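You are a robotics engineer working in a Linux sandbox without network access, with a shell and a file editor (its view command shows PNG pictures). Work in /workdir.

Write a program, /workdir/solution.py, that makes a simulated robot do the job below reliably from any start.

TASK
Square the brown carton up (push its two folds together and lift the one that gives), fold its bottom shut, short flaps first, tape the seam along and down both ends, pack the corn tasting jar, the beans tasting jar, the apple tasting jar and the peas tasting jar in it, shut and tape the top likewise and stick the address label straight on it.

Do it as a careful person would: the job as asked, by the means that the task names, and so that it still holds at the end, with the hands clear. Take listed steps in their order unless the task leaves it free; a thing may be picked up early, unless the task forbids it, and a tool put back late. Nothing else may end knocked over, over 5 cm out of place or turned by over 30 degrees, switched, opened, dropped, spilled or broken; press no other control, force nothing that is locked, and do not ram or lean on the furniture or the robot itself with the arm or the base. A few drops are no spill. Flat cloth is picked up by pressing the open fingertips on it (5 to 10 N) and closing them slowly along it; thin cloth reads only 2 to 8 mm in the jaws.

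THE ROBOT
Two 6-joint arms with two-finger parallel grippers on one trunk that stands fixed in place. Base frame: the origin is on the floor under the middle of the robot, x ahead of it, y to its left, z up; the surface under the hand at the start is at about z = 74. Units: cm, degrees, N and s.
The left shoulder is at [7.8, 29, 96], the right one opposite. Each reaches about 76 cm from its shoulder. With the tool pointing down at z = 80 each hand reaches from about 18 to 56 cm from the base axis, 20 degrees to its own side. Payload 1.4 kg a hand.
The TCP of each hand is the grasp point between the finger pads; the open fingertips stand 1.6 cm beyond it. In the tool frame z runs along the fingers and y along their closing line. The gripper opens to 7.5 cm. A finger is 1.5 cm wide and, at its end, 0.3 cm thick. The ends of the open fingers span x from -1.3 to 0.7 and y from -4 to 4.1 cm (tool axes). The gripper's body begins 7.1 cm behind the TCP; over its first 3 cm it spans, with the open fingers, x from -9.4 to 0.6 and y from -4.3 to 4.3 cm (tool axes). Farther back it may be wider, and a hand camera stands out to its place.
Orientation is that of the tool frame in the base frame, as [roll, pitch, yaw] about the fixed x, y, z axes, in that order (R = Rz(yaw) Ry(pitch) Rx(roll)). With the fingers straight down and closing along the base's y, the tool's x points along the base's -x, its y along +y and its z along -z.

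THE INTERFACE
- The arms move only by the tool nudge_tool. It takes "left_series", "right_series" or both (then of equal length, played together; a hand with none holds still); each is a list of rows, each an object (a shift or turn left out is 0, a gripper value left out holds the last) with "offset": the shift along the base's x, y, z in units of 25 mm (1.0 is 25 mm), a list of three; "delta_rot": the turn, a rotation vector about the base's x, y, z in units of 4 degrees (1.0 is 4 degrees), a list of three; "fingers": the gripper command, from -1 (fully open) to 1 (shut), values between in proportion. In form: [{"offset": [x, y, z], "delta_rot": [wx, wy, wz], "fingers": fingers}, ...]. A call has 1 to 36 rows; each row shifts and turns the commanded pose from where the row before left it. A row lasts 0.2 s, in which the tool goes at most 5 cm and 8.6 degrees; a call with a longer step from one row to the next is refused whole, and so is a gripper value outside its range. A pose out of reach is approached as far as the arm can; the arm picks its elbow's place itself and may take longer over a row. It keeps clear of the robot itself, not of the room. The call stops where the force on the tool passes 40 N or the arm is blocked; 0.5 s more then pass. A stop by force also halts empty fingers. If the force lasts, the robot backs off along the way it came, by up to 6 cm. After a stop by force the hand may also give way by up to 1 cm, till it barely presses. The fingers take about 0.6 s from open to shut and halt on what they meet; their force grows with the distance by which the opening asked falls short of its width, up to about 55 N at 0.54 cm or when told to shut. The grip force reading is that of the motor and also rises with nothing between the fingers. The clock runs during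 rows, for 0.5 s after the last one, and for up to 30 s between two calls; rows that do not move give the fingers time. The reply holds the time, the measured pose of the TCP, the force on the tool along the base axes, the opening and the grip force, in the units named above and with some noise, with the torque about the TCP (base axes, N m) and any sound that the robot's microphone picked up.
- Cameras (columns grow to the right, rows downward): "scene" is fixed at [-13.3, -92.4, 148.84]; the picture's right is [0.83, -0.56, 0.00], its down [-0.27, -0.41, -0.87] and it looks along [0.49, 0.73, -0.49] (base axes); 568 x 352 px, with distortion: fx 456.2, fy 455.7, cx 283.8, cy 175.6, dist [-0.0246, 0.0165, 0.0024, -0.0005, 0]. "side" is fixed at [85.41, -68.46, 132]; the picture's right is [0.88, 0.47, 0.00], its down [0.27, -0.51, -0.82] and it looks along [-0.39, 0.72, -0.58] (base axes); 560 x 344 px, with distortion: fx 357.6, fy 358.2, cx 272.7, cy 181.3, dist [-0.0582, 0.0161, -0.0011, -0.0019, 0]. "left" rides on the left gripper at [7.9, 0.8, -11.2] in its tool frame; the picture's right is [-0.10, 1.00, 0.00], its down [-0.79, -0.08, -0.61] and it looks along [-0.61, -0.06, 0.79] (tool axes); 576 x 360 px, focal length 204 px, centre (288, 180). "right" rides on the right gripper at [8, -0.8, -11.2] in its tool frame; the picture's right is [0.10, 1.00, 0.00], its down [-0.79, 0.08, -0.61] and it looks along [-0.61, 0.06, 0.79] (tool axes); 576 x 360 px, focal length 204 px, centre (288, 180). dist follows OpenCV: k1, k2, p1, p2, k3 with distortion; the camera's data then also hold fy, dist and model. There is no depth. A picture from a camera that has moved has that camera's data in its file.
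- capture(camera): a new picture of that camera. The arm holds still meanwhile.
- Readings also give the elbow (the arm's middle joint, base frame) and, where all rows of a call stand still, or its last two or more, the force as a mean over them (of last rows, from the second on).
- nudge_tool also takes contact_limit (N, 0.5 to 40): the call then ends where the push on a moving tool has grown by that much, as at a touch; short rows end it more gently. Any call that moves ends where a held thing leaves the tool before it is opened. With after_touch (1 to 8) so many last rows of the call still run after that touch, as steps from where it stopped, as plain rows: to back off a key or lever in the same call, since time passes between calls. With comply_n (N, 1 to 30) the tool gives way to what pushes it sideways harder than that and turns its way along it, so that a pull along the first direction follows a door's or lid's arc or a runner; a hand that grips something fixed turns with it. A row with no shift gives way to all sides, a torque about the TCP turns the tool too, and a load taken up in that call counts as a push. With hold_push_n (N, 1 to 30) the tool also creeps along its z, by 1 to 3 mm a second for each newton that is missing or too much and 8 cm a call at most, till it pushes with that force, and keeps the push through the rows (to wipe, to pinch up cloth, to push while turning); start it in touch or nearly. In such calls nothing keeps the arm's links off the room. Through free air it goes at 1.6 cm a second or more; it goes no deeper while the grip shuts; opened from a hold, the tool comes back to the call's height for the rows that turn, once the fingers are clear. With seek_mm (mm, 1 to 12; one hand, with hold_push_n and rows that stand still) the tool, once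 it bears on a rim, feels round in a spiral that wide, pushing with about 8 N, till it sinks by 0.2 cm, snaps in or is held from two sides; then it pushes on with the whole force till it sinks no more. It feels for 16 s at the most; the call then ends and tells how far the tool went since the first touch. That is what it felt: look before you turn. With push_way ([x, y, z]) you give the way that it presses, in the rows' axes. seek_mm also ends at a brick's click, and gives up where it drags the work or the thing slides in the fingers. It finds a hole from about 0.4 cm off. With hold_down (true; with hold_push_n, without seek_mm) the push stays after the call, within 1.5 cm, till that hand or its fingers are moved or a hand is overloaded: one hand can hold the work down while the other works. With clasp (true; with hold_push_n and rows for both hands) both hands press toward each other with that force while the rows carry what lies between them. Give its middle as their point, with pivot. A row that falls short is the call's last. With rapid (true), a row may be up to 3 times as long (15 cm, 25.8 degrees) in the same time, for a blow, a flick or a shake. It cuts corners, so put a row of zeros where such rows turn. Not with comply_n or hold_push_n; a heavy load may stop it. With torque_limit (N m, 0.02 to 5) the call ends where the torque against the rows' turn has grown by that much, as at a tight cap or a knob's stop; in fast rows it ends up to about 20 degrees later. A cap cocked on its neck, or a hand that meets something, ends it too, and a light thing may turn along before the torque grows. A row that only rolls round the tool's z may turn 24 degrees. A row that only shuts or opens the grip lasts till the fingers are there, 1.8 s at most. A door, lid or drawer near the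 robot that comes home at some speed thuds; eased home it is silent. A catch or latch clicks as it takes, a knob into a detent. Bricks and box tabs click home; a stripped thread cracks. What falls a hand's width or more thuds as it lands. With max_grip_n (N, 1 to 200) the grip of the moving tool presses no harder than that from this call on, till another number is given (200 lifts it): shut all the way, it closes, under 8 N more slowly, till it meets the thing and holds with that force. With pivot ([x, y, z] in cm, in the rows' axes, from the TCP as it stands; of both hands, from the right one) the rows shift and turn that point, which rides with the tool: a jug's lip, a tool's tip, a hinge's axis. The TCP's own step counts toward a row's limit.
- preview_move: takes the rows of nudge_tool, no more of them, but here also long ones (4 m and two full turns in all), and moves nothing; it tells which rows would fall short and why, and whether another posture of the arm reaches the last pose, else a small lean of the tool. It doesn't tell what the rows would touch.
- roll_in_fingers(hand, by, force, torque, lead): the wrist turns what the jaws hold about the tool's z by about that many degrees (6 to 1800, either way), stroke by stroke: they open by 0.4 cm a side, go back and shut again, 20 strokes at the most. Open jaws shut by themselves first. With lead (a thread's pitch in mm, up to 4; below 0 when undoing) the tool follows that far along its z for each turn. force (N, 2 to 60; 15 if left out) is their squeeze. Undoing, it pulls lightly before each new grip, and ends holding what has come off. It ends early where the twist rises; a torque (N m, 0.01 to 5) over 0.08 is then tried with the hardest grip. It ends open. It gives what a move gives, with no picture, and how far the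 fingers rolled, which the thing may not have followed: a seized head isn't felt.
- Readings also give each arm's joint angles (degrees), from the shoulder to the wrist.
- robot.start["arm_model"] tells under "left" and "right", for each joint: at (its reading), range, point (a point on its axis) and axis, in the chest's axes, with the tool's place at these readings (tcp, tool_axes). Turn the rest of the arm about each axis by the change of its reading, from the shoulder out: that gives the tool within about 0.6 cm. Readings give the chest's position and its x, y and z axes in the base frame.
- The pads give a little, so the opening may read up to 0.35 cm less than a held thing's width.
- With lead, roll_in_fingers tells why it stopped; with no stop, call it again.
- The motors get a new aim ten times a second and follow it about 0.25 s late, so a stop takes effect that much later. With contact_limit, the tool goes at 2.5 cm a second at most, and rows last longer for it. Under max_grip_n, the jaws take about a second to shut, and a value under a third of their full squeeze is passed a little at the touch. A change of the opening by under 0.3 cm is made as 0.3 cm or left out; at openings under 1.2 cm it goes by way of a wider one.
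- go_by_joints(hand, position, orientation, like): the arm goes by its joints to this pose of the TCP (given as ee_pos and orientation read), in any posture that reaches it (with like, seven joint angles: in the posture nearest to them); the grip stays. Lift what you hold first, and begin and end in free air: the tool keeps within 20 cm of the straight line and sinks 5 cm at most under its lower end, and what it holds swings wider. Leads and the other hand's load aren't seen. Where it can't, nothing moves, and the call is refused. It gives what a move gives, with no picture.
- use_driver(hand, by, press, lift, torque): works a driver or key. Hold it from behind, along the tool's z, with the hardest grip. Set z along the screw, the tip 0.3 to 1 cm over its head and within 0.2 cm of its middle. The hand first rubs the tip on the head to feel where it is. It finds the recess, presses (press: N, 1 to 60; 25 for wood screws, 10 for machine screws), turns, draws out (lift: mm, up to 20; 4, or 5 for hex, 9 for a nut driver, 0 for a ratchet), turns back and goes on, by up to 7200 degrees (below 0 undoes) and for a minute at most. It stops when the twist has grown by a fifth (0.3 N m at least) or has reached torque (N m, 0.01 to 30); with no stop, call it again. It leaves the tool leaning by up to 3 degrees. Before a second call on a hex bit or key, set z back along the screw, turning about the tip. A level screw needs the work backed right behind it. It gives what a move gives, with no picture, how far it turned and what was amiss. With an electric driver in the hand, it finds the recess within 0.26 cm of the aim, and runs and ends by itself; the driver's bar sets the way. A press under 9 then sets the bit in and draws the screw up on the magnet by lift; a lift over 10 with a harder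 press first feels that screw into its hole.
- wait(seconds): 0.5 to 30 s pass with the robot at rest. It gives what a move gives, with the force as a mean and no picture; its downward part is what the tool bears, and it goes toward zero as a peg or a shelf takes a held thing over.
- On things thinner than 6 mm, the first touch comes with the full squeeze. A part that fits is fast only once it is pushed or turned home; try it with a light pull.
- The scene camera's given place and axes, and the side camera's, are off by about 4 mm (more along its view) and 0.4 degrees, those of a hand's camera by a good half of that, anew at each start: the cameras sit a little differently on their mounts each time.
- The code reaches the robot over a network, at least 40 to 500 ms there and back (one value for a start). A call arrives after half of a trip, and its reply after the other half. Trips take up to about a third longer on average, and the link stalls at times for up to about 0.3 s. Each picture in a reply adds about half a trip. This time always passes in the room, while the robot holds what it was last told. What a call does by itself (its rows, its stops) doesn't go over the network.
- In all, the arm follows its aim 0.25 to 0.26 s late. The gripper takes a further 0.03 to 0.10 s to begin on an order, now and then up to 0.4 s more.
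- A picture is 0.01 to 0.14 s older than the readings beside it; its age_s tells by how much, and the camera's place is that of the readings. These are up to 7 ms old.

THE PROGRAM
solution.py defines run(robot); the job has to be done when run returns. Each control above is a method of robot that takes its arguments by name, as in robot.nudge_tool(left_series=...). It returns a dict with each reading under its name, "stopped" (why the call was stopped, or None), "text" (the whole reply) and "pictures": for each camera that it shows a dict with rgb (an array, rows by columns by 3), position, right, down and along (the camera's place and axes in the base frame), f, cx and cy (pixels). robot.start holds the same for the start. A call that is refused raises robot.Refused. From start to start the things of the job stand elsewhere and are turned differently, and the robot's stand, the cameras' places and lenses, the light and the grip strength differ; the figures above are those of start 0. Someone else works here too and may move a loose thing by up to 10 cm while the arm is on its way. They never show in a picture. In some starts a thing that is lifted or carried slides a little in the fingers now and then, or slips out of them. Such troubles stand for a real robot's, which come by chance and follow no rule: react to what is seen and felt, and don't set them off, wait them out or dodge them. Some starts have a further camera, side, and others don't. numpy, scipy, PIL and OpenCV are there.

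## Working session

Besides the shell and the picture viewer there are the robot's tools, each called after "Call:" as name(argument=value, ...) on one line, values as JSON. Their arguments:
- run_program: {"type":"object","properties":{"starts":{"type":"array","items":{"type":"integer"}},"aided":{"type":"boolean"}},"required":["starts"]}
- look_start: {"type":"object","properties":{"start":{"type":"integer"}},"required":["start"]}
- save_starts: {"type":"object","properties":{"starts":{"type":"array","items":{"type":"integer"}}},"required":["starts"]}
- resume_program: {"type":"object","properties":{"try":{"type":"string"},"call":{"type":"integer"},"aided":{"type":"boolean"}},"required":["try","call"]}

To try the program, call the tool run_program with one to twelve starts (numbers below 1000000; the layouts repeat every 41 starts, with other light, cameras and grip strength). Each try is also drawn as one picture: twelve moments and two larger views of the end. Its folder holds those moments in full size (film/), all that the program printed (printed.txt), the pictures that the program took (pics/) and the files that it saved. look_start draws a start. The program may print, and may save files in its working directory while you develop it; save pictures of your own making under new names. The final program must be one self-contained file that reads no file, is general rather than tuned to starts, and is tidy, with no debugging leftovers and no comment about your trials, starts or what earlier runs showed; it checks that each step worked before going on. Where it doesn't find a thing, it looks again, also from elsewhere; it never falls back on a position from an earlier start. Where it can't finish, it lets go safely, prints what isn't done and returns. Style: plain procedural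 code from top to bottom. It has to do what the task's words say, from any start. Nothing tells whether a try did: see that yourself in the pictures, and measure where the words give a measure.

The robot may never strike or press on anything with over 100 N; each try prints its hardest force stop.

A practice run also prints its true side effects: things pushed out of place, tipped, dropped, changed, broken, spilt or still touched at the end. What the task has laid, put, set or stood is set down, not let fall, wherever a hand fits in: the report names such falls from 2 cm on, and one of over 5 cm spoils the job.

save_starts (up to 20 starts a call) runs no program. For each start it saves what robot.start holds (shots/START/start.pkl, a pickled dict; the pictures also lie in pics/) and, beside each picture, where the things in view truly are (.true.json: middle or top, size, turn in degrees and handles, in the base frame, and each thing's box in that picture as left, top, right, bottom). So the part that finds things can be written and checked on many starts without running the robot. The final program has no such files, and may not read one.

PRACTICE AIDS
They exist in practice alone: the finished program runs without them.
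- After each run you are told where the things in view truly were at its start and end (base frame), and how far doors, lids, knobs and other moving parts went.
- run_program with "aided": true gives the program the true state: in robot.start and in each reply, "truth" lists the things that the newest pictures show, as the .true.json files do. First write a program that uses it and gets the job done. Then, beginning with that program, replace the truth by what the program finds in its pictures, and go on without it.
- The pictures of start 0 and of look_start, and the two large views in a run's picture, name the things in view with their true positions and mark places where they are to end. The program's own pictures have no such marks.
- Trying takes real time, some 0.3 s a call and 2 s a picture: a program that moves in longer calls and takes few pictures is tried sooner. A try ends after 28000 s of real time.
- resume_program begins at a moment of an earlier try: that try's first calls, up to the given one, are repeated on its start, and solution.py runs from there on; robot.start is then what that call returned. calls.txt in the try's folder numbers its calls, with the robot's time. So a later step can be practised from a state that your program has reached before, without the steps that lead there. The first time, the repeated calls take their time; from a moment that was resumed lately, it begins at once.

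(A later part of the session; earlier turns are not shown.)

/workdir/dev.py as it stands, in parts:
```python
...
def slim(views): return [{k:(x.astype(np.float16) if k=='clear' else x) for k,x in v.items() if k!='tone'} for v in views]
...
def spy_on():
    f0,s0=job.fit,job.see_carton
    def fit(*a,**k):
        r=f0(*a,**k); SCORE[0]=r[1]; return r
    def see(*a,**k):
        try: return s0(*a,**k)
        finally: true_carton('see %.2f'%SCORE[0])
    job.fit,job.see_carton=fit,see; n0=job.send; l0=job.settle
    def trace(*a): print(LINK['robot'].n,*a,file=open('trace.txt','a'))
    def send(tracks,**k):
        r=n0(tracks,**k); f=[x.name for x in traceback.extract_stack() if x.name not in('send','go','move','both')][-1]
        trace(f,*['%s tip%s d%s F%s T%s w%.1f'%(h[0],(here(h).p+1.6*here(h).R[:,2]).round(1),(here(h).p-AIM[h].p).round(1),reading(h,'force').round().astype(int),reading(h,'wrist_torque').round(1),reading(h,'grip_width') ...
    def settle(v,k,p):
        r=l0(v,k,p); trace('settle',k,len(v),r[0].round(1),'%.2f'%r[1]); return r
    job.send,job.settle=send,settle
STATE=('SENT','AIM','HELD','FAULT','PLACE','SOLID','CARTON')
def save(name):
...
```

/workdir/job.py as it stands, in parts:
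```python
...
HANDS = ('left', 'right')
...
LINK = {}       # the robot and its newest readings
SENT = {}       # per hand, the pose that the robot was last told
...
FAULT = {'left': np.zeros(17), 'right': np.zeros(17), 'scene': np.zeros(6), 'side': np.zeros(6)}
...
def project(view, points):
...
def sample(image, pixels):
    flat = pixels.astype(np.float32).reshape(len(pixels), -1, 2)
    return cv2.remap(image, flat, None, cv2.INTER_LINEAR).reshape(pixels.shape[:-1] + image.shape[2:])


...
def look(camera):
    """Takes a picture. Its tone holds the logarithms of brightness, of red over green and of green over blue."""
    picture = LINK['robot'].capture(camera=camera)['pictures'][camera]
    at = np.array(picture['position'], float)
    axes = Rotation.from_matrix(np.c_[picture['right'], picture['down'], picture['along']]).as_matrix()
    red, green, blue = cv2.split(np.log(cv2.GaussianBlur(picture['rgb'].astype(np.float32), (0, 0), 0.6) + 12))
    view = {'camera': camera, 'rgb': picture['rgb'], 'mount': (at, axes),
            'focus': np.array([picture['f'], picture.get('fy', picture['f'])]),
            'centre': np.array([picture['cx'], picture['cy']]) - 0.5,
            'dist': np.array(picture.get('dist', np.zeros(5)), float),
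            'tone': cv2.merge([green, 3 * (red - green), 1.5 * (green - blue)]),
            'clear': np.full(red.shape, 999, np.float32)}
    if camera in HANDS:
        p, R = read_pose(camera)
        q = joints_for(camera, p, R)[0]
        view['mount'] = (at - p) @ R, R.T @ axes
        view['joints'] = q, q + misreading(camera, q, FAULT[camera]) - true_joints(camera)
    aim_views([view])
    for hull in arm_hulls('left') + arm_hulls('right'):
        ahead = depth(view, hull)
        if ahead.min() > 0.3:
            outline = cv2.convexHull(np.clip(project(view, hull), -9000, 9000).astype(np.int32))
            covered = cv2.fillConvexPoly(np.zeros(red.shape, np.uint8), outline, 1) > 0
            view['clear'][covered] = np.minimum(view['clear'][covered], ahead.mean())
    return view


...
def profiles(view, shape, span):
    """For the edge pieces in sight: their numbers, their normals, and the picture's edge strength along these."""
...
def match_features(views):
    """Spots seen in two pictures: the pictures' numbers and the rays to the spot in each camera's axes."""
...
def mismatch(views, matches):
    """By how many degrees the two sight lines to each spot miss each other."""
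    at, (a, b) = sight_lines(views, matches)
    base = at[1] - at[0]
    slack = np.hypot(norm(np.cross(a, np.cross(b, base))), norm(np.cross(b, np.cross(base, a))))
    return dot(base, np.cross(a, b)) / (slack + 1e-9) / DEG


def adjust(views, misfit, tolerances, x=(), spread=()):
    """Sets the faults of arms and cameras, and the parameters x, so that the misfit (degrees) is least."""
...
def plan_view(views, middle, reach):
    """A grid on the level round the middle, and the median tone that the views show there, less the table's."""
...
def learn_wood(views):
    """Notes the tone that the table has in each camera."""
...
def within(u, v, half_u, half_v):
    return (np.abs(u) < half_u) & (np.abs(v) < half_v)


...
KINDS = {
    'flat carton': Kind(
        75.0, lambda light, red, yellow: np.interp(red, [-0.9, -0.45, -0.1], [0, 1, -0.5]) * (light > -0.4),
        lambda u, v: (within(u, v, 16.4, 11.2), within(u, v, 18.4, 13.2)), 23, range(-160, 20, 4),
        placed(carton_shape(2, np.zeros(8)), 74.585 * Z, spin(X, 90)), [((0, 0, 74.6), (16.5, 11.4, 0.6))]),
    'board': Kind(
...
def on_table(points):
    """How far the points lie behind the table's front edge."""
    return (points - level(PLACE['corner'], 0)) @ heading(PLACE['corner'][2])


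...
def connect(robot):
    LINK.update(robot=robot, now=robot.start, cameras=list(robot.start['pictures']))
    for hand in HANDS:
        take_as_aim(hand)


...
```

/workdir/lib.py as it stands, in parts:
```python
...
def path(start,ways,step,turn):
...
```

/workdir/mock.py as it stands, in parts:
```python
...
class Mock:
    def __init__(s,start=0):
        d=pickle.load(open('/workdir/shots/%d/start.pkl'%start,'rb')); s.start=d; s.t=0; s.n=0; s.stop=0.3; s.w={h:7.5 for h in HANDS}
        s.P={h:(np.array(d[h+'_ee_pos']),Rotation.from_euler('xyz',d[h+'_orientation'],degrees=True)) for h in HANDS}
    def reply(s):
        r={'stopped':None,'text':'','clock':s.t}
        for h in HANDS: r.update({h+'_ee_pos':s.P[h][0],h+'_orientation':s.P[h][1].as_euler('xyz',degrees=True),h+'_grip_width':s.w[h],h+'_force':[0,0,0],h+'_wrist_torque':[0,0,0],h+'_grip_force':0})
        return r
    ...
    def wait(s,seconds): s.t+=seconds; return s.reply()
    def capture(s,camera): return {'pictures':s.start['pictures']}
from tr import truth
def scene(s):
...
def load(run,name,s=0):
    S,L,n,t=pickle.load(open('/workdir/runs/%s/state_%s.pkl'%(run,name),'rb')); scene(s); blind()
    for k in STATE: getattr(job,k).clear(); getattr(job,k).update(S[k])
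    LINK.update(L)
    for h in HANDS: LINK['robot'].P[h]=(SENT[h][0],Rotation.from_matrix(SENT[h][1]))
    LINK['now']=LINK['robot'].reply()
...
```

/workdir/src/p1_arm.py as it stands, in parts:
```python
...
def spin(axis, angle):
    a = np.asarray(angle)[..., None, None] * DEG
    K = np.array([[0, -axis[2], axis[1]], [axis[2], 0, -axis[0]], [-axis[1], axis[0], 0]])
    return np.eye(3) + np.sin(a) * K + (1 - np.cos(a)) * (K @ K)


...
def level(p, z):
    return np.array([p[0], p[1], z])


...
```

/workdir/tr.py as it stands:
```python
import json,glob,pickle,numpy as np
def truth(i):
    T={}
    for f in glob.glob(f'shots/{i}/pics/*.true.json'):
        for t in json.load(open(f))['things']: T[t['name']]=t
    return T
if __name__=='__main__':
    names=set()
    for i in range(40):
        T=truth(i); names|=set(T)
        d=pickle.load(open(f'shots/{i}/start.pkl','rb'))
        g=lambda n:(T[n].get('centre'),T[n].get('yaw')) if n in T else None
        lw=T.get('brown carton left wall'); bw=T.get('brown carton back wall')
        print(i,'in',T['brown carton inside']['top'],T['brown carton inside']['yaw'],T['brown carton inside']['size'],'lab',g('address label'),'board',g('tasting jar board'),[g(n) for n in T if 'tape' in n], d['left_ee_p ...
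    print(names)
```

Call:
run_program(starts=[62,41,44,60,75,77], aided=true)

```text
start 62: the program ran to its end; ended at 303 s after 162 calls; force stops 1, the hardest at 43 N; side effects: gift left bottom is still touched; gift right bottom is still touched; picture: runs/114_start62/film.png
truly, at the start (base frame, cm): corn tasting jar middle [35.7, 5.9, 77.9], turned -99.0 degrees; brown carton inside top [44.8, -22.8, 81.1], turned -123.0 degrees; beans tasting jar middle [34.4, -3.0, 77.9], turned -99.0 degrees; apple tasting jar middle [44.2, 4.6, 77.9], turned -99.0 degrees; peas tasting jar middle [42.9, -4.3, 77.9], turned -99.0 degrees; address label middle [54.8, 2.1, 81.5], turned -86.0 degrees; brown carton front bottom flap middle [41.4, -20.6, 74.2], turned to 0.0 degrees (shut 90.0, open 0.0); brown carton back bottom flap middle [34.1, -31.9, 75.0], turned to 0.0 degrees (shut 90.0, open 0.0); brown carton left bottom flap middle [43.3, -18.5, 74.8], turned to 0.0 degrees (shut 90.0, open 0.0); tasting jar board middle [39.3, 0.8, 74.4], turned -99.0 degrees; brown carton right bottom flap middle [32.9, -34.5, 74.4], turned to -0.0 degrees (shut 90.0, open 0.0); brown carton back wall middle [40.8, -36.3, 75.0], turned to 178.0 degrees (shut 90.0, open 0.0); brown carton left wall middle [49.7, -22.7, 74.8], turned to 2.0 degrees (shut 90.0, open 0.0); brown carton right wall middle [39.3, -38.6, 74.4], turned to 2.0 degrees (shut 90.0, open 0.0); brown carton left top flap middle [56.0, -26.8, 74.8], turned to 0.0 degrees (shut 90.0, open 0.0); brown carton front top flap middle [54.9, -29.3, 74.2], turned to 0.0 degrees (shut 90.0, open 0.0)
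truly, at the end (base frame, cm): brown carton middle [44.7, -31.3, 85.4], turned -22.0 degrees; corn tasting jar middle [35.7, 6.0, 77.9], turned -99.0 degrees; beans tasting jar middle [34.4, -2.9, 77.9], turned -99.0 degrees; apple tasting jar middle [44.2, 4.6, 77.9], turned -99.0 degrees; peas tasting jar middle [42.9, -4.2, 77.9], turned -99.0 degrees; address label middle [54.8, 2.1, 81.5], turned -86.0 degrees; brown carton left bottom flap middle [41.5, -22.7, 91.3], turned to 60.8 degrees (shut 90.0, open 0.0); brown carton front bottom flap middle [44.7, -31.4, 93.4], turned to -1.5 degrees (shut 90.0, open 0.0); brown carton right bottom flap middle [54.4, -27.5, 91.9], turned to 47.6 degrees (shut 90.0, open 0.0); brown carton left wall middle [38.8, -21.4, 85.4], turned to 86.0 degrees (shut 90.0, open 0.0); brown carton back bottom flap middle [50.9, -18.3, 93.4], turned to -8.4 degrees (shut 90.0, open 0.0); brown carton back wall middle [50.7, -18.8, 85.4], turned to 94.0 degrees (shut 90.0, open 0.0); brown carton right wall middle [56.7, -28.6, 85.4], turned to 86.0 degrees (shut 90.0, open 0.0); brown carton left top flap middle [38.8, -21.4, 77.8], turned to 0.0 degrees (shut 90.0, open 0.0); brown carton front top flap middle [44.7, -31.3, 77.4], turned to -1.3 degrees (shut 90.0, open 0.0); brown carton right top flap middle [56.7, -28.7, 77.8], turned to -0.0 degrees (shut 90.0, open 0.0)
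truly, parts that move: brown carton front bottom flap turns from 90 (shut) to 0 (open) degrees: 0 at the start, -8.9 to 0.1 on the way, -1.5 at the end; brown carton back bottom flap turns from 90 (shut) to 0 (open) degrees: 0 at the start, -22.5 to 0.7 on the way, -8.4 at the end; brown carton left bottom flap turns from 90 (shut) to 0 (open) degrees: 0 at the start, 0 to 60.8 on the way, 60.8 at the end; brown carton right bottom flap turns from 90 (shut) to 0 (open) degrees: -0 at the start, -0 to 97.5 on the way, 47.6 at the end; brown carton back wall turns from 90 (shut) to 0 (open) degrees: 178 at the start, 45 to 178 on the way, 94 at the end; brown carton left wall turns from 90 (shut) to 0 (open) degrees: 2 at the start, 2 to 135 on the way, 86 at the end; brown carton right wall turns from 90 (shut) to 0 (open) degrees: 2 at the start, 2 to 135 on the way, 86 at the end; brown carton left top flap turns from 90 (shut) to 0 (open) degrees: 0 at the start, 0 to 0 on the way, 0 at the end
FAILED short n158 RuntimeError('a move was cut short') fold_short_flaps:1430

start 41: the program ran to its end; ended at 323 s after 167 calls; force stops 0; side effects: gift gun is still touched; picture: runs/114_start41/film.png
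truly, at the start (base frame, cm): brown carton middle [53.9, -12.5, 74.2], turned -87.0 degrees; corn tasting jar middle [47.7, 7.6, 77.9], turned 75.0 degrees; brown carton inside top [49.9, -12.7, 81.1], turned -87.0 degrees; beans tasting jar middle [50.0, 16.2, 77.9], turned 75.0 degrees; apple tasting jar middle [39.4, 9.8, 77.9], turned 75.0 degrees; peas tasting jar middle [41.7, 18.5, 77.9], turned 75.0 degrees; address label middle [60.7, 15.8, 81.5], turned -85.0 degrees; tasting jar board middle [44.7, 13.0, 74.4], turned 75.0 degrees; brown carton left bottom flap middle [46.2, -10.1, 74.8], turned to 0.0 degrees (shut 90.0, open 0.0); brown carton front bottom flap middle [45.9, -12.9, 74.2], turned to 0.0 degrees (shut 90.0, open 0.0); brown carton back bottom flap middle [46.5, -26.3, 75.0], turned to 0.0 degrees (shut 90.0, open 0.0); label feeder middle [64.0, 16.1, 77.7], turned -85.0 degrees; brown carton left wall middle [53.8, -9.7, 74.8], turned to 2.0 degrees (shut 90.0, open 0.0); brown carton back wall middle [54.5, -26.0, 75.0], turned to 178.0 degrees (shut 90.0, open 0.0); black hose plug middle [64.4, 29.9, 75.6], turned -37.0 degrees; black hose plug middle [64.4, 33.7, 75.6], turned 36.0 degrees
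truly, at the end (base frame, cm): brown carton middle [43.3, -1.9, 85.4], turned -173.0 degrees; corn tasting jar middle [47.7, 7.6, 77.9], turned 75.0 degrees; brown carton inside top [44.1, -8.8, 89.4], turned -173.0 degrees; beans tasting jar middle [50.0, 16.2, 77.9], turned 75.0 degrees; apple tasting jar middle [39.4, 9.8, 77.9], turned 75.0 degrees; peas tasting jar middle [41.7, 18.5, 77.9], turned 75.0 degrees; address label middle [60.7, 15.8, 81.5], turned -85.0 degrees; red tape gun middle [56.0, -54.9, 77.3], turned 23.0 degrees; brown carton front bottom flap middle [43.7, -4.6, 92.1], turned to 51.0 degrees (shut 90.0, open 0.0); brown carton left bottom flap middle [50.3, -8.1, 89.8], turned to 86.7 degrees (shut 90.0, open 0.0); brown carton front top flap middle [43.3, -1.9, 77.4], turned to -0.2 degrees (shut 90.0, open 0.0); brown carton right bottom flap middle [37.9, -9.5, 89.8], turned to 86.7 degrees (shut 90.0, open 0.0); green hose plug middle [63.9, -64.7, 75.6], turned 14.0 degrees; brown carton left wall middle [53.8, -7.7, 85.4], turned to 89.9 degrees (shut 90.0, open 0.0); brown carton right wall middle [34.5, -9.9, 85.4], turned to 89.9 degrees (shut 90.0, open 0.0); brown carton back bottom flap middle [44.6, -13.0, 92.1], turned to 51.0 degrees (shut 90.0, open 0.0)
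truly, parts that move: brown carton left bottom flap turns from 90 (shut) to 0 (open) degrees: 0 at the start, 0 to 97.5 on the way, 86.7 at the end; brown carton front bottom flap turns from 90 (shut) to 0 (open) degrees: 0 at the start, -2.1 to 90.4 on the way, 51 at the end; brown carton back bottom flap turns from 90 (shut) to 0 (open) degrees: 0 at the start, -20.9 to 90.4 on the way, 51 at the end; brown carton left wall turns from 90 (shut) to 0 (open) degrees: 2 at the start, 2 to 135 on the way, 89.9 at the end; brown carton back wall turns from 90 (shut) to 0 (open) degrees: 178 at the start, 45 to 178 on the way, 90.1 at the end; brown carton back top flap turns from 90 (shut) to 0 (open) degrees: 0 at the start, 0 to 3.9 on the way, 1.3 at the end; brown carton left top flap turns from 90 (shut) to 0 (open) degrees: 0 at the start, -1.3 to 0.3 on the way, -1.3 at the end; brown carton front top flap turns from 90 (shut) to 0 (open) degrees: 0 at the start, -0.2 to 3.1 on the way, -0.2 at the end
FAILED taped n163 RuntimeError('the tape gun is not gripped') tape_seam:1773 take_gun:1615

start 44: the program ran to its end; ended at 211 s after 112 calls; force stops 0; side effects: none; picture: runs/114_start44/film.png
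truly, at the start (base frame, cm): brown carton middle [34.7, -16.3, 74.2], turned -67.0 degrees; corn tasting jar middle [38.3, 6.5, 77.9], turned 91.0 degrees; brown carton inside top [31.0, -17.9, 81.1], turned -67.0 degrees; beans tasting jar middle [38.1, 15.5, 77.9], turned 91.0 degrees; apple tasting jar middle [29.7, 6.4, 77.9], turned 91.0 degrees; peas tasting jar middle [29.5, 15.4, 77.9], turned 91.0 degrees; address label middle [49.4, 12.1, 81.5], turned -108.0 degrees; brown carton left wall middle [33.6, -13.8, 74.8], turned to 2.0 degrees (shut 90.0, open 0.0); brown carton left bottom flap middle [26.6, -16.7, 74.8], turned to 0.0 degrees (shut 90.0, open 0.0); brown carton front bottom flap middle [27.3, -19.4, 74.2], turned to 0.0 degrees (shut 90.0, open 0.0); brown carton left top flap middle [40.7, -10.9, 74.8], turned to 0.0 degrees (shut 90.0, open 0.0); brown carton front top flap middle [42.1, -13.3, 74.2], turned to 0.0 degrees (shut 90.0, open 0.0); tasting jar board middle [33.9, 10.9, 74.4], turned 91.0 degrees; brown carton back wall middle [39.9, -28.8, 75.0], turned to 178.0 degrees (shut 90.0, open 0.0); brown carton back bottom flap middle [32.5, -31.9, 75.0], turned to 0.0 degrees (shut 90.0, open 0.0); brown carton back top flap middle [47.3, -25.7, 75.0], turned to 0.0 degrees (shut 90.0, open 0.0)
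truly, at the end (base frame, cm): brown carton middle [51.0, -19.2, 85.4], turned 2.0 degrees; corn tasting jar middle [38.3, 6.5, 77.9], turned 91.0 degrees; brown carton inside top [50.7, -12.2, 89.4], turned 2.0 degrees; beans tasting jar middle [38.1, 15.5, 77.9], turned 91.0 degrees; apple tasting jar middle [29.7, 6.4, 77.9], turned 91.0 degrees; peas tasting jar middle [29.5, 15.4, 77.9], turned 91.0 degrees; address label middle [49.4, 12.1, 81.5], turned -108.0 degrees; brown carton left bottom flap middle [40.4, -12.7, 93.0], turned to -1.4 degrees (shut 90.0, open 0.0); brown carton left wall middle [40.5, -12.7, 85.4], turned to 93.9 degrees (shut 90.0, open 0.0); brown carton back bottom flap middle [49.4, -4.9, 93.4], turned to -8.4 degrees (shut 90.0, open 0.0); brown carton front bottom flap middle [51.0, -19.2, 93.4], turned to 0.0 degrees (shut 90.0, open 0.0); brown carton back wall middle [49.4, -5.4, 85.4], turned to 86.1 degrees (shut 90.0, open 0.0); brown carton left top flap middle [40.6, -12.7, 77.8], turned to 0.8 degrees (shut 90.0, open 0.0); brown carton right bottom flap middle [59.9, -11.8, 93.0], turned to -0.0 degrees (shut 90.0, open 0.0); tasting jar board middle [33.9, 10.9, 74.4], turned 91.0 degrees; brown carton back top flap middle [49.4, -5.3, 77.4], turned to -1.0 degrees (shut 90.0, open 0.0)
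truly, parts that move: brown carton left wall turns from 90 (shut) to 0 (open) degrees: 2 at the start, 2 to 135 on the way, 93.9 at the end; brown carton left bottom flap turns from 90 (shut) to 0 (open) degrees: 0 at the start, -3.6 to 0.2 on the way, -1.4 at the end; brown carton front bottom flap turns from 90 (shut) to 0 (open) degrees: 0 at the start, 0 to 0 on the way, 0 at the end; brown carton left top flap turns from 90 (shut) to 0 (open) degrees: 0 at the start, 0 to 5.2 on the way, 0.8 at the end; brown carton front top flap turns from 90 (shut) to 0 (open) degrees: 0 at the start, 0 to 1.3 on the way, 1.3 at the end; brown carton back wall turns from 90 (shut) to 0 (open) degrees: 178 at the start, 45 to 178 on the way, 86.1 at the end; brown carton back bottom flap turns from 90 (shut) to 0 (open) degrees: 0 at the start, -22.7 to 0 on the way, -8.4 at the end; brown carton back top flap turns from 90 (shut) to 0 (open) degrees: 0 at the start, -1.5 to 0 on the way, -1 at the end
FAILED stood n108 RuntimeError('the carton is not as it should be') stand_up:1314 see_carton:1048

start 60: the program ran to its end; ended at 145 s after 85 calls; force stops 1, the hardest at 40 N; side effects: gift right is still touched; gift back is still touched; gift left is still touched; picture: runs/114_start60/film.png
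truly, at the start (base frame, cm): brown carton middle [38.2, -24.7, 74.2], turned -99.0 degrees; corn tasting jar middle [27.3, 8.1, 77.9], turned 7.0 degrees; brown carton inside top [34.2, -24.1, 81.1], turned -99.0 degrees; beans tasting jar middle [36.3, 9.2, 77.9], turned 7.0 degrees; apple tasting jar middle [26.3, 16.6, 77.9], turned 7.0 degrees; peas tasting jar middle [35.2, 17.8, 77.9], turned 7.0 degrees; address label middle [47.4, -0.9, 81.5], turned -83.0 degrees; tasting jar board middle [31.3, 12.9, 74.4], turned 7.0 degrees; brown carton left bottom flap middle [31.1, -20.7, 74.8], turned to 0.0 degrees (shut 90.0, open 0.0); brown carton left wall middle [38.6, -22.0, 74.8], turned to 2.0 degrees (shut 90.0, open 0.0); brown carton front bottom flap middle [30.3, -23.4, 74.2], turned to 0.0 degrees (shut 90.0, open 0.0); brown carton left top flap middle [46.1, -23.3, 74.8], turned to 0.0 degrees (shut 90.0, open 0.0); brown carton front top flap middle [46.1, -26.0, 74.2], turned to 0.0 degrees (shut 90.0, open 0.0); label feeder middle [50.7, -0.5, 77.7], turned -83.0 degrees; brown carton back bottom flap middle [28.0, -36.7, 75.0], turned to 0.0 degrees (shut 90.0, open 0.0); brown carton back wall middle [35.9, -38.0, 75.0], turned to 178.0 degrees (shut 90.0, open 0.0)
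truly, at the end (base frame, cm): brown carton middle [37.8, -23.6, 74.2], turned -94.0 degrees; corn tasting jar middle [27.3, 8.1, 77.9], turned 7.0 degrees; beans tasting jar middle [36.3, 9.2, 77.9], turned 7.0 degrees; apple tasting jar middle [26.3, 16.6, 77.9], turned 7.0 degrees; peas tasting jar middle [35.2, 17.8, 77.9], turned 7.0 degrees; address label middle [47.4, -0.9, 81.5], turned -83.0 degrees; brown carton left wall middle [38.5, -14.5, 81.1], turned to 84.5 degrees (shut 90.0, open 0.0); brown carton back wall middle [37.7, -24.8, 88.0], turned to 95.5 degrees (shut 90.0, open 0.0); brown carton left bottom flap middle [30.9, -13.9, 81.1], turned to 0.0 degrees (shut 90.0, open 0.0); brown carton right wall middle [37.0, -33.8, 81.1], turned to 84.5 degrees (shut 90.0, open 0.0); brown carton left top flap middle [46.1, -15.1, 81.1], turned to 0.0 degrees (shut 90.0, open 0.0); brown carton back bottom flap middle [29.8, -24.2, 88.0], turned to 0.0 degrees (shut 90.0, open 0.0); brown carton back top flap middle [45.7, -25.4, 88.0], turned to 0.0 degrees (shut 90.0, open 0.0); brown carton right bottom flap middle [29.4, -33.3, 81.1], turned to -0.0 degrees (shut 90.0, open 0.0); brown carton right top flap middle [44.6, -34.4, 81.1], turned to -0.0 degrees (shut 90.0, open 0.0); brown carton front bottom flap middle [29.9, -22.9, 74.2], turned to 0.0 degrees (shut 90.0, open 0.0)
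truly, parts that move: brown carton left bottom flap turns from 90 (shut) to 0 (open) degrees: 0 at the start, 0 to 0 on the way, 0 at the end; brown carton left wall turns from 90 (shut) to 0 (open) degrees: 2 at the start, 2 to 89.4 on the way, 84.5 at the end; brown carton front bottom flap turns from 90 (shut) to 0 (open) degrees: 0 at the start, 0 to 0 on the way, 0 at the end; brown carton left top flap turns from 90 (shut) to 0 (open) degrees: 0 at the start, 0 to 0 on the way, 0 at the end; brown carton front top flap turns from 90 (shut) to 0 (open) degrees: 0 at the start, 0 to 0 on the way, 0 at the end; brown carton back bottom flap turns from 90 (shut) to 0 (open) degrees: 0 at the start, 0 to 0 on the way, 0 at the end; brown carton back wall turns from 90 (shut) to 0 (open) degrees: 178 at the start, 90.7 to 178 on the way, 95.5 at the end; brown carton right bottom flap turns from 90 (shut) to 0 (open) degrees: -0 at the start, -0 to -0 on the way, -0 at the end
FAILED squared n81 RuntimeError('a move was cut short') square_up:1253 overbend:1227

start 75: the program ran to its end; ended at 394 s after 221 calls; force stops 0; side effects: none; picture: runs/114_start75/film.png
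truly, at the start (base frame, cm): brown carton middle [42.6, -27.8, 74.2], turned -17.0 degrees; corn tasting jar middle [38.7, 8.9, 77.9], turned -101.0 degrees; brown carton inside top [41.4, -31.6, 81.1], turned -17.0 degrees; beans tasting jar middle [36.9, 0.1, 77.9], turned -101.0 degrees; apple tasting jar middle [47.1, 7.2, 77.9], turned -101.0 degrees; peas tasting jar middle [45.3, -1.6, 77.9], turned -101.0 degrees; address label middle [58.6, 5.7, 81.5], turned -110.0 degrees; tasting jar board middle [42.0, 3.6, 74.4], turned -101.0 degrees; brown carton left top flap middle [42.2, -19.7, 74.8], turned to 0.0 degrees (shut 90.0, open 0.0); brown carton left wall middle [39.9, -27.0, 74.8], turned to 2.0 degrees (shut 90.0, open 0.0); brown carton left bottom flap middle [37.7, -34.3, 74.8], turned to 0.0 degrees (shut 90.0, open 0.0); brown carton front top flap middle [45.0, -20.2, 74.2], turned to 0.0 degrees (shut 90.0, open 0.0); brown carton front bottom flap middle [40.2, -35.5, 74.2], turned to 0.0 degrees (shut 90.0, open 0.0); brown carton back wall middle [55.5, -31.9, 75.0], turned to 178.0 degrees (shut 90.0, open 0.0); brown carton back top flap middle [57.8, -24.2, 75.0], turned to 0.0 degrees (shut 90.0, open 0.0); label feeder middle [61.7, 4.5, 77.7], turned -110.0 degrees
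truly, at the end (base frame, cm): brown carton middle [48.4, -9.6, 85.4], turned 176.0 degrees; corn tasting jar middle [38.7, 8.9, 77.9], turned -101.0 degrees; beans tasting jar middle [36.9, 0.1, 77.9], turned -101.0 degrees; apple tasting jar middle [47.1, 7.2, 77.9], turned -101.0 degrees; peas tasting jar middle [45.3, -1.6, 77.9], turned -101.0 degrees; address label middle [58.6, 5.7, 81.5], turned -110.0 degrees; brown carton front bottom flap middle [48.2, -12.3, 92.1], turned to 51.2 degrees (shut 90.0, open 0.0); brown carton back wall middle [47.5, -23.5, 85.4], turned to 90.1 degrees (shut 90.0, open 0.0); brown carton back bottom flap middle [47.6, -20.8, 92.1], turned to 51.3 degrees (shut 90.0, open 0.0); brown carton left bottom flap middle [54.2, -17.0, 89.8], turned to 86.7 degrees (shut 90.0, open 0.0); brown carton right bottom flap middle [41.7, -16.1, 89.8], turned to 86.7 degrees (shut 90.0, open 0.0); brown carton front top flap middle [48.4, -9.7, 77.4], turned to 1.0 degrees (shut 90.0, open 0.0); brown carton back top flap middle [47.5, -23.5, 77.4], turned to 0.1 degrees (shut 90.0, open 0.0); brown carton left wall middle [57.6, -17.2, 85.4], turned to 89.9 degrees (shut 90.0, open 0.0); brown carton right wall middle [38.3, -15.9, 85.4], turned to 89.9 degrees (shut 90.0, open 0.0); tasting jar board middle [42.0, 3.6, 74.4], turned -101.0 degrees
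truly, parts that move: brown carton left top flap turns from 90 (shut) to 0 (open) degrees: 0 at the start, -0.7 to 0 on the way, -0.7 at the end; brown carton left wall turns from 90 (shut) to 0 (open) degrees: 2 at the start, 2 to 135 on the way, 89.9 at the end; brown carton left bottom flap turns from 90 (shut) to 0 (open) degrees: 0 at the start, 0 to 95.5 on the way, 86.7 at the end; brown carton front top flap turns from 90 (shut) to 0 (open) degrees: 0 at the start, 0 to 5.4 on the way, 1 at the end; brown carton front bottom flap turns from 90 (shut) to 0 (open) degrees: 0 at the start, -1.5 to 90.4 on the way, 51.2 at the end; brown carton back wall turns from 90 (shut) to 0 (open) degrees: 178 at the start, 45 to 178 on the way, 90.1 at the end; brown carton back top flap turns from 90 (shut) to 0 (open) degrees: 0 at the start, 0 to 4.5 on the way, 0.1 at the end; brown carton back bottom flap turns from 90 (shut) to 0 (open) degrees: 0 at the start, -22.5 to 90.3 on the way, 51.3 at the end
FAILED taped n217 RuntimeError('the carton is not as it should be') tape_seam:1772 shift_carton:1526 carry:1506 see_from_here:1399 see_carton:1048

start 77: the program ran to its end; ended at 70 s after 49 calls; force stops 0; side effects: none; picture: runs/114_start77/film.png
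truly, at the start (base frame, cm): brown carton middle [46.2, -9.0, 74.2], turned 15.0 degrees; corn tasting jar middle [37.4, 24.8, 77.9], turned 8.0 degrees; brown carton inside top [47.2, -12.8, 81.1], turned 15.0 degrees; beans tasting jar middle [46.4, 26.1, 77.9], turned 8.0 degrees; apple tasting jar middle [36.2, 33.3, 77.9], turned 8.0 degrees; peas tasting jar middle [45.1, 34.6, 77.9], turned 8.0 degrees; address label middle [58.7, 23.4, 81.5], turned -69.0 degrees; tasting jar board middle [41.3, 29.7, 74.4], turned 8.0 degrees; brown carton left top flap middle [41.6, -2.3, 74.8], turned to 0.0 degrees (shut 90.0, open 0.0); brown carton front top flap middle [44.2, -1.2, 74.2], turned to 0.0 degrees (shut 90.0, open 0.0); brown carton left wall middle [43.5, -9.7, 74.8], turned to 2.0 degrees (shut 90.0, open 0.0); black hose plug middle [59.1, 39.6, 75.6], turned -34.0 degrees; black hose plug middle [59.0, 43.4, 75.6], turned 38.0 degrees; brown carton left bottom flap middle [45.5, -17.0, 74.8], turned to 0.0 degrees (shut 90.0, open 0.0); label feeder middle [61.8, 24.6, 77.7], turned -69.0 degrees; yellow hose plug middle [58.8, 47.2, 75.6], turned -11.0 degrees
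truly, at the end (base frame, cm): brown carton middle [46.2, -9.0, 74.2], turned 15.0 degrees; corn tasting jar middle [37.4, 24.8, 77.9], turned 8.0 degrees; brown carton inside top [47.2, -12.8, 81.1], turned 15.0 degrees; beans tasting jar middle [46.4, 26.1, 77.9], turned 8.0 degrees; apple tasting jar middle [36.2, 33.3, 77.9], turned 8.0 degrees; peas tasting jar middle [45.1, 34.6, 77.9], turned 8.0 degrees; address label middle [58.7, 23.4, 81.5], turned -69.0 degrees; tasting jar board middle [41.3, 29.7, 74.4], turned 8.0 degrees; red tape gun middle [48.8, -41.2, 76.9], turned 3.0 degrees; brown carton left bottom flap middle [45.5, -17.0, 74.8], turned to 0.0 degrees (shut 90.0, open 0.0); label feeder middle [61.8, 24.6, 77.7], turned -69.0 degrees; brown carton front bottom flap middle [48.2, -16.7, 74.2], turned to 0.0 degrees (shut 90.0, open 0.0); black hose plug middle [59.1, 39.6, 75.6], turned -34.0 degrees; brown carton left top flap middle [41.6, -2.3, 74.8], turned to 0.0 degrees (shut 90.0, open 0.0); brown carton front top flap middle [44.2, -1.2, 74.2], turned to 0.0 degrees (shut 90.0, open 0.0); black hose plug middle [59.0, 43.4, 75.6], turned 38.0 degrees
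truly, parts that move: brown carton left top flap turns from 90 (shut) to 0 (open) degrees: 0 at the start, 0 to 0 on the way, 0 at the end; brown carton front top flap turns from 90 (shut) to 0 (open) degrees: 0 at the start, 0 to 0 on the way, 0 at the end; brown carton left wall turns from 90 (shut) to 0 (open) degrees: 2 at the start, 2 to 2 on the way, 2 at the end; brown carton left bottom flap turns from 90 (shut) to 0 (open) degrees: 0 at the start, 0 to 0 on the way, 0 at the end; brown carton front bottom flap turns from 90 (shut) to 0 (open) degrees: 0 at the start, 0 to 0 on the way, 0 at the end; brown carton back wall turns from 90 (shut) to 0 (open) degrees: 178 at the start, 178 to 178 on the way, 178 at the end; brown carton back top flap turns from 90 (shut) to 0 (open) degrees: 0 at the start, 0 to 0 on the way, 0 at the end; brown carton back bottom flap turns from 90 (shut) to 0 (open) degrees: 0 at the start, 0 to 0 on the way, 0 at the end
FAILED found n45 RuntimeError('the flat carton is not found') find_things:942
```

```bash
cd /workdir; grep settle runs/114_start77/trace.txt; for s in 62 41 44 60 75; do echo "--- $s"; grep -h settle runs/114_start$s/trace.txt | awk '{printf "%s:%s ", substr($3,1,1), $NF}'; echo; sed 's/ t[0-9]* est//; s/ | true/ |/' runs/114_start$s/log.txt | cut -c1-130; done
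```

```text
45 settle corner 22 [26.3 57.6  2.1] 0.59
45 settle flat carton 22 [ 23.5 -40.7  89.9] 0.18
45 settle flat carton 22 [ 18.7 -42.1 -87.6] 0.21
45 settle flat carton 22 [ 20.3 -37.9 104.3] 0.16
--- 62
c:0.61 f:0.47 l:0.56 g:0.50 b:0.59 j:0.46 j:0.44 j:0.42 j:0.45 f:0.48 f:0.45 f:0.44 f:0.42 f:0.48 f:0.47 f:0.41 
== found n46 t72
see 0.51 n120 42.4 -28.9 y-68 s92 -1 -2 -1 0 | d0.3 0.3 0.0 r0 0 0 s92 0 0 0 0
== squared n121 t233
see 0.45 n125 42.3 -28.8 y-68 s92 1 -1 -1 0 | d0.3 0.3 0.0 r0 0 0 s92 0 0 0 0
  STOP 128 stopped in row 2 (right hand): the held thing left the tool; the commanded pose 
see 0.51 n140 46.2 -22.9 y-29 s89 1 -6 1 1 | d0.2 0.2 0.1 r0 0 0 s89 0 -5 0 0
== stood n141 t262
see 0.44 n153 46.8 -22.9 y-26 s86 46 -3 -3 2 | d0.2 0.3 0.1 r0 0 0 s87 49 -6 2 0
  STOP 158 stopped in row 15 (right hand): the force on the tool passed its limit at 43 N (
  NOTE 158 stops so far: 1, the hardest at 43 N
FAILED short n158 RuntimeError('a move was cut short') fold_short_flaps:1430
== failed n158 t302
end n162 46.8 -22.9 y-26 s86 46 -3 -3 2 | d1.0 -2.2 0.1 r0 0 4 s86 48 -8 61 -2
--- 41
c:0.64 f:0.23 f:0.17 f:0.46 l:0.50 g:0.46 b:0.57 j:0.44 j:0.40 j:0.42 j:0.44 f:0.40 g:0.48 
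== found n46 t81
see 0.46 n71 53.5 -18.3 y-86 s91 3 -1 -1 -2 | d0.1 -0.1 0.0 r0 0 0 s92 0 0 0 0
== squared n72 t144
see 0.48 n76 53.5 -18.4 y-86 s93 5 0 1 -2 | d0.1 -0.0 0.0 r0 0 0 s92 0 0 0 0
see 0.43 n90 44.5 -9.3 y-30 s85 1 -1 1 -4 | d0.2 -0.2 0.1 r0 0 1 s85 0 0 0 -5
== stood n91 t178
see 0.42 n102 45.1 -9.4 y-28 s86 49 -2 -3 -5 | d0.1 -0.0 0.1 r0 0 0 s87 49 -2 2 -5
== short n109 t222
see 0.40 n114 45.6 -9.8 y-24 s86 93 -3 97 -7 | d-0.0 -0.3 0.0 r0 0 1 s87 97 -2 100 -8
see 0.45 n124 45.4 -10.1 y-24 s87 89 47 83 -8 | d0.1 -0.2 0.1 r0 0 1 s87 88 47 84 -8
see 0.46 n133 46.0 -9.7 y-22 s89 89 27 89 89 | d0.0 -0.2 0.1 r0 0 0 s89 90 26 90 90
see 0.46 n142 46.4 -9.6 y-22 s90 85 52 86 52 | d0.1 -0.2 0.1 r0 0 0 s89 87 52 87 52
== folded n143 t294
see 0.47 n149 46.4 -9.6 y-22 s90 84 52 88 52 | d0.1 -0.2 0.0 r0 0 0 s89 87 52 87 52
see 0.45 n157 44.0 -8.6 y6 s89 84 53 89 50 | d0.1 -0.2 0.1 r0 0 0 s89 87 51 87 51
FAILED taped n163 RuntimeError('the tape gun is not gripped') tape_seam:1773 take_gun:1615
== failed n163 t321
end n167 44.0 -8.6 y6 s89 84 53 89 50 | d0.1 -0.2 0.1 r0 0 0 s89 87 51 87 51
--- 44
c:0.60 f:0.44 l:0.57 g:0.52 b:0.59 j:0.46 j:0.46 j:0.45 j:0.42 f:0.48 f:0.49 f:0.46 
== found n46 t78
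see 0.50 n85 38.2 -17.7 y-77 s91 2 0 -1 -2 | d0.1 -0.3 0.0 r0 0 -1 s92 0 0 0 0
== squared n86 t160
see 0.49 n90 38.1 -17.8 y-77 s91 2 1 0 -3 | d0.2 -0.3 0.0 r0 0 0 s92 0 0 0 0
see 0.29 n108 42.9 -12.0 y-30 s91 2 1 0 -3 | d7.3 -0.3 0.1 r0 0 33 s93 0 -8 -1 0
FAILED stood n108 RuntimeError('the carton is not as it should be') stand_up:1314 see_carton:1048
== failed n108 t203
end n112 42.9 -12.0 y-30 s91 2 1 0 -3 | d7.3 -0.3 0.1 r0 0 33 s93 0 -8 -1 0
--- 60
c:0.51 f:0.42 l:0.48 g:0.51 b:0.50 j:0.41 j:0.40 j:0.42 j:0.42 f:0.44 f:0.43 f:0.33 f:0.33 f:0.17 f:0.13 f:0.46 
== found n46 t72
  STOP 81 stopped in row 3 (left hand): the force on the tool passed its limit at 40 N (th
  NOTE 81 stops so far: 1, the hardest at 40 N
FAILED squared n81 RuntimeError('a move was cut short') square_up:1253 overbend:1227
== failed n81 t144
end n85 36.6 -25.0 y-95 s91 0 0 0 0 | d1.2 0.8 0.0 r0 0 1 s84 0 0 0 0
--- 75
c:0.58 f:0.43 l:0.50 g:0.55 b:0.57 j:0.46 j:0.45 j:0.44 j:0.44 f:0.39 f:0.39 f:0.31 f:0.30 f:0.22 f:0.15 f:0.45 f:0.35 f:0.38 f:0.41 f:0.40 f:0.41 
== found n46 t73
see 0.46 n124 37.2 -26.2 y-104 s91 -1 -2 -2 -3 | d0.4 -0.0 0.0 r0 0 0 s92 0 0 0 0
== squared n125 t227
see 0.46 n129 37.2 -26.1 y-104 s92 -2 -2 2 -6 | d0.3 -0.2 0.0 r0 0 0 s92 0 0 0 0
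  STOP 133 stopped in row 3 (right hand): the held thing left the tool; the commanded pose 
see 0.43 n144 44.5 -18.9 y-30 s96 3 0 1 -6 | d0.4 0.0 0.1 r0 0 1 s95 0 0 0 -6
== stood n145 t257
see 0.42 n156 44.9 -19.1 y-30 s89 44 2 0 -6 | d0.3 -0.2 0.1 r0 0 1 s89 47 0 2 -6
== short n163 t300
see 0.41 n168 45.3 -19.5 y-28 s87 97 0 96 -8 | d0.3 -0.4 0.1 r0 0 1 s87 96 -2 98 -8
see 0.41 n178 45.3 -19.9 y-27 s87 87 47 88 -9 | d0.3 0.0 0.1 r0 0 0 s87 88 47 84 -8
see 0.44 n187 46.1 -19.4 y-26 s91 92 26 89 90 | d0.3 -0.2 0.1 r0 0 0 s90 90 26 90 90
see 0.45 n196 46.2 -19.5 y-26 s89 85 52 87 53 | d0.4 -0.2 0.1 r0 0 0 s89 87 52 87 52
== folded n197 t369
see 0.42 n203 46.2 -19.6 y-26 s89 86 52 88 53 | d0.4 -0.1 0.0 r0 0 0 s89 87 52 87 52
see 0.34 n211 47.5 -16.8 y0 s87 86 52 88 53 | d0.4 0.3 0.1 r0 0 -4 s89 87 51 87 51
see 0.34 n217 47.5 -16.8 y0 s87 86 52 88 53 | d0.4 0.3 0.1 r0 0 -4 s89 87 51 87 51
FAILED taped n217 RuntimeError('the carton is not as it should be') tape_seam:1772 shift_carton:1526 carry:1506 see_from_here:1399
== failed n217 t389
end n221 47.5 -16.8 y0 s87 86 52 88 53 | d0.4 0.3 0.1 r0 0 -4 s89 87 51 87 51
```

```bash
cd /workdir && df -h . | tail -1; du -sh runs; cat runs/114_start77/pics/$(ls runs/114_start77/pics | grep 'left.json' | tail -1) | tr -d ' \n' | cut -c1-400; echo; cat > replay.py <<'EOF'
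from mock import *
import glob,json
def captures(run):
    n=[int(l.split()[0]) for l in open('/workdir/runs/%s/calls.txt'%run) if 'capture' in l]; f=sorted(glob.glob('/workdir/runs/%s/pics/*.png'%run),key=lambda f:int(f.split('/')[-1].split('_')[0]))
    return dict(zip(n[::-1],f[::-1]))
def picture(f):
    d=json.load(open(f[:-4]+'.json')); d['rgb']=cv2.imread(f)[...,::-1].copy(); return f[:-4].split('_')[-1],d
def true_things(run,n): 
    f=captures(run)[n][:-4]+'.true.json'; return {t['name']:t for t in json.load(open(f))['things']}
LOOK=job.look
def views_of(run,a,b,gap=7.5):
    C=captures(run); M=LINK['robot']; P=[picture(C[n]) for n in sorted(C) if a<=n<=b]; out=[]; S={}
    if os.path.exists('/workdir/runs/%s/looks.pkl'%run):
        f=open('/workdir/runs/%s/looks.pkl'%run,'rb')
        while f.peek(1): x=pickle.load(f); S[x[0]]=x[1:]
    def pose(c,d):
        s=M.start; p0=s['pictures'][c]; R0=Rotation.from_euler('xyz',s[c+'_orientation'],degrees=True).as_matrix(); A=lambda d:Rotation.from_matrix(np.c_[d['right'],d['down'],d['along']]).as_matrix()
        R=A(d)@A(p0).T@R0; p=np.array(d['position'])-R@R0.T@(np.array(p0['position'])-s[c+'_ee_pos']); M.P[c]=(p,Rotation.from_matrix(R)); M.w[c]=gap; LINK['now']=M.reply(); SENT[c]=(p,R)
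    for c,d in P:
        if c in HANDS and len(P)<8: pose(c,d)
    for n,(c,d) in zip([n for n in sorted(C) if a<=n<=b],P):
        if n in S:
            LINK['now']=S[n][0]
            for k in STATE: getattr(job,k).clear(); getattr(job,k).update(S[n][1][k])
        elif c in HANDS: pose(c,d)
        M.capture=lambda camera:{'pictures':{c:d}}; out.append(LOOK(c))
    return out
def overlay(v,*shapes,scale=1):
    im=cv2.resize(v['rgb'][...,::-1],None,fx=scale,fy=scale)
    for sh,col in zip(shapes,((0,0,255),(0,255,0))):
        for e in sh[0][profiles(v,sh,3)[0]]: a,b=((project(v,e)+.5)*scale*16-8).astype(int); cv2.line(im,tuple(a),tuple(b),col,1,16,4)
    return im
EOF
python3 - <<'EOF'
s=open('/workdir/dev.py').read()
s=s.replace("    job.send,job.settle=send,settle\n","""    k0=job.look
    def look_(c):
        r=k0(c); pickle.dump((LINK['robot'].n,{k:v for k,v in LINK['now'].items() if k[:4] in('left','righ')},{k:getattr(job,k) for k in STATE}),open('looks.pkl','ab')); return r
    job.send,job.settle,job.look=send,settle,look_
""")
open('/workdir/dev.py','w').write(s)
EOF
cat > tmp/a.py <<'EOF'
import sys; sys.path.insert(0,'/workdir')
from replay import *
I=[]
for s in (77,41,75):
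    scene(s%41)
    for k in FAULT: FAULT[k]=FAULT[k]*0
    V=views_of('114_start%d'%s,1,45); m=match_features(V); adjust(V,lambda _:mismatch(V,m),(3,3,2,1.5,1,.7,.5,.35,.25,.2,.15,.15)); learn_wood(V)
    pickle.dump((slim(V),LINK['wood']),open('tmp/sv_%d.pkl'%s,'wb'))
    g,t=plan_view(V,np.array([45,-12,75.]),(42,48)); sg=KINDS['flat carton'].sign(*np.moveaxis(t,-1,0))
    I.append(np.hstack([np.clip(128+x*128,0,255)[::-1,::-1] for x in (t[...,0],t[...,1],2*t[...,2],sg)]))
cv2.imwrite('tmp/m.png',cv2.resize(np.vstack(I),None,fx=1.3,fy=1.3))
EOF
python3 tmp/a.py
```

```text
/dev/vda        252G  2.8G   79G   4% /
1.2G	runs
{"position":[21.39,29.2,105.36],"right":[0.1988,0.9794,0.0352],"down":[0.511,-0.1342,0.849],"along":[0.8363,-0.1508,-0.5272],"f":204.5,"cx":288.0,"cy":180.0,"age_s":0.048}
[ WARN:0@5.028] global loadsave.cpp:1063 imwrite_ Unsupported depth image for selected encoder is fallbacked to CV_8U.
```

View /workdir/tmp/m.png

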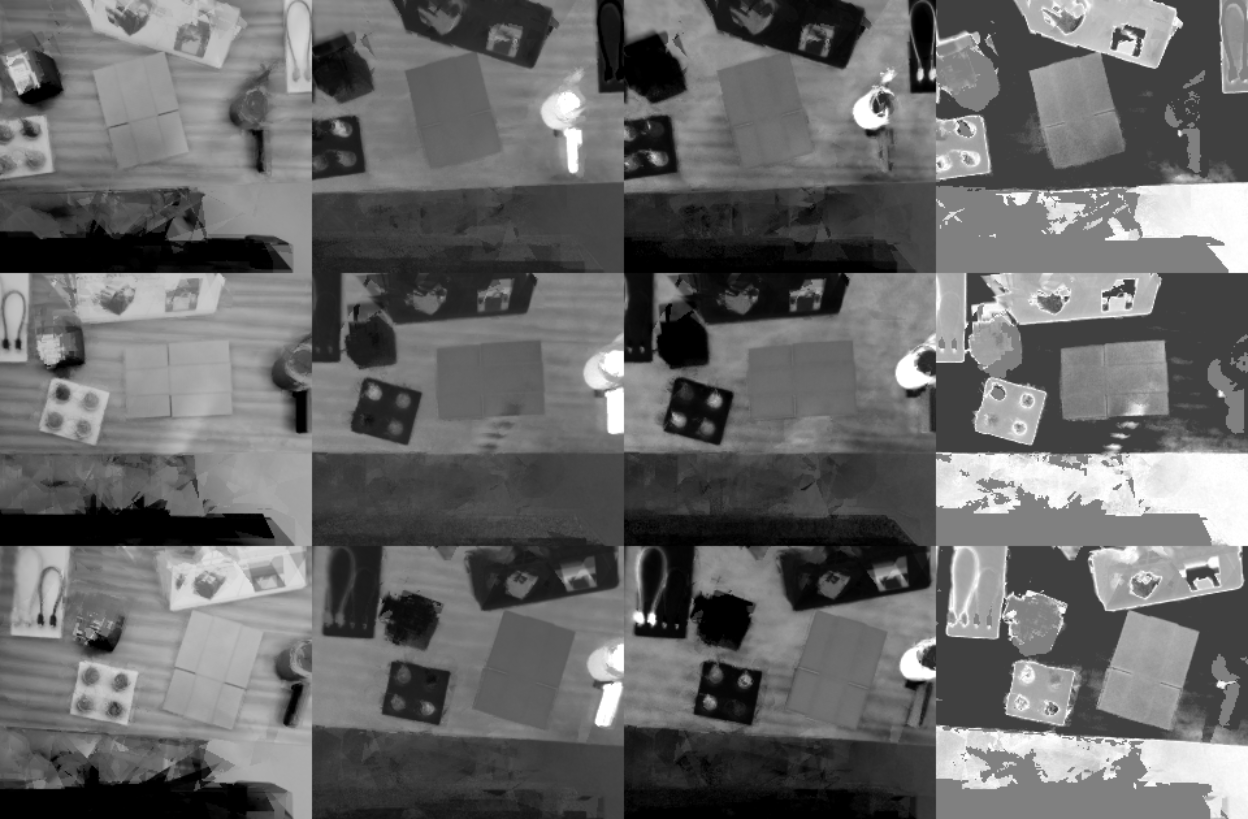

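```bash
cd /workdir && cat > tmp/a.py <<'EOF'
import sys; sys.path.insert(0,'/workdir')
from replay import *
o=[]
for s in range(40):
    scene(s); M=LINK['robot']=Mock(s); connect(M); v=LOOK('scene'); p=PLACE['flat carton']; g=np.array([(u,w,0) for u in range(-22,23) for w in range(-17,18)]); P=level(p,75)+g@spin(Z,p[2]).T
    px=project(v,P); t=sample(v['tone'],px); ok=(sample(v['clear'],px)>990)&(on_table(P)>1)
    a=np.median(t[ok&within(g[:,0],g[:,1],15,10)],0); b=np.median(t[ok&~within(g[:,0],g[:,1],18,13)],0); o.append('%d:%.2f,%.2f,%.2f'%(s,*(a-b)))
print(' '.join(o).replace('0.','.'))
EOF
python3 tmp/a.py
```

```text
0:.18,-.28,-.10 1:.13,-.24,-.08 2:.15,-.26,-.10 3:.15,-.26,-.11 4:.03,-.18,-.03 5:.15,-.25,-.07 6:.03,-.14,.00 7:.14,-.24,-.08 8:.17,-.25,-.07 9:.21,-.30,-.13 10:.13,-.24,-.07 11:.12,-.26,-.11 12:.11,-.22,-.08 13:.09,-.22,-.08 14:.12,-.19,-.06 15:.12,-.18,-.05 16:.10,-.22,-.05 17:.09,-.20,-.03 18:.11,-.24,-.09 19:.11,-.19,-.01 20:.11,-.21,-.03 21:.19,-.29,-.12 22:.18,-.27,-.10 23:.11,-.22,-.04 24:.11,-.23,-.10 25:.16,-.26,-.11 26:.14,-.22,-.12 27:.15,-.28,-.13 28:.16,-.21,-.04 29:.11,-.22,-.04 30:.18,-.27,-.10 31:.11,-.22,-.05 32:.13,-.22,-.09 33:.11,-.19,-.08 34:.15,-.23,-.06 35:.12,-.22,-.10 36:.18,-.27,-.10 37:.15,-.24,-.08 38:.11,-.22,-.06 39:.16,-.24,-.09
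```

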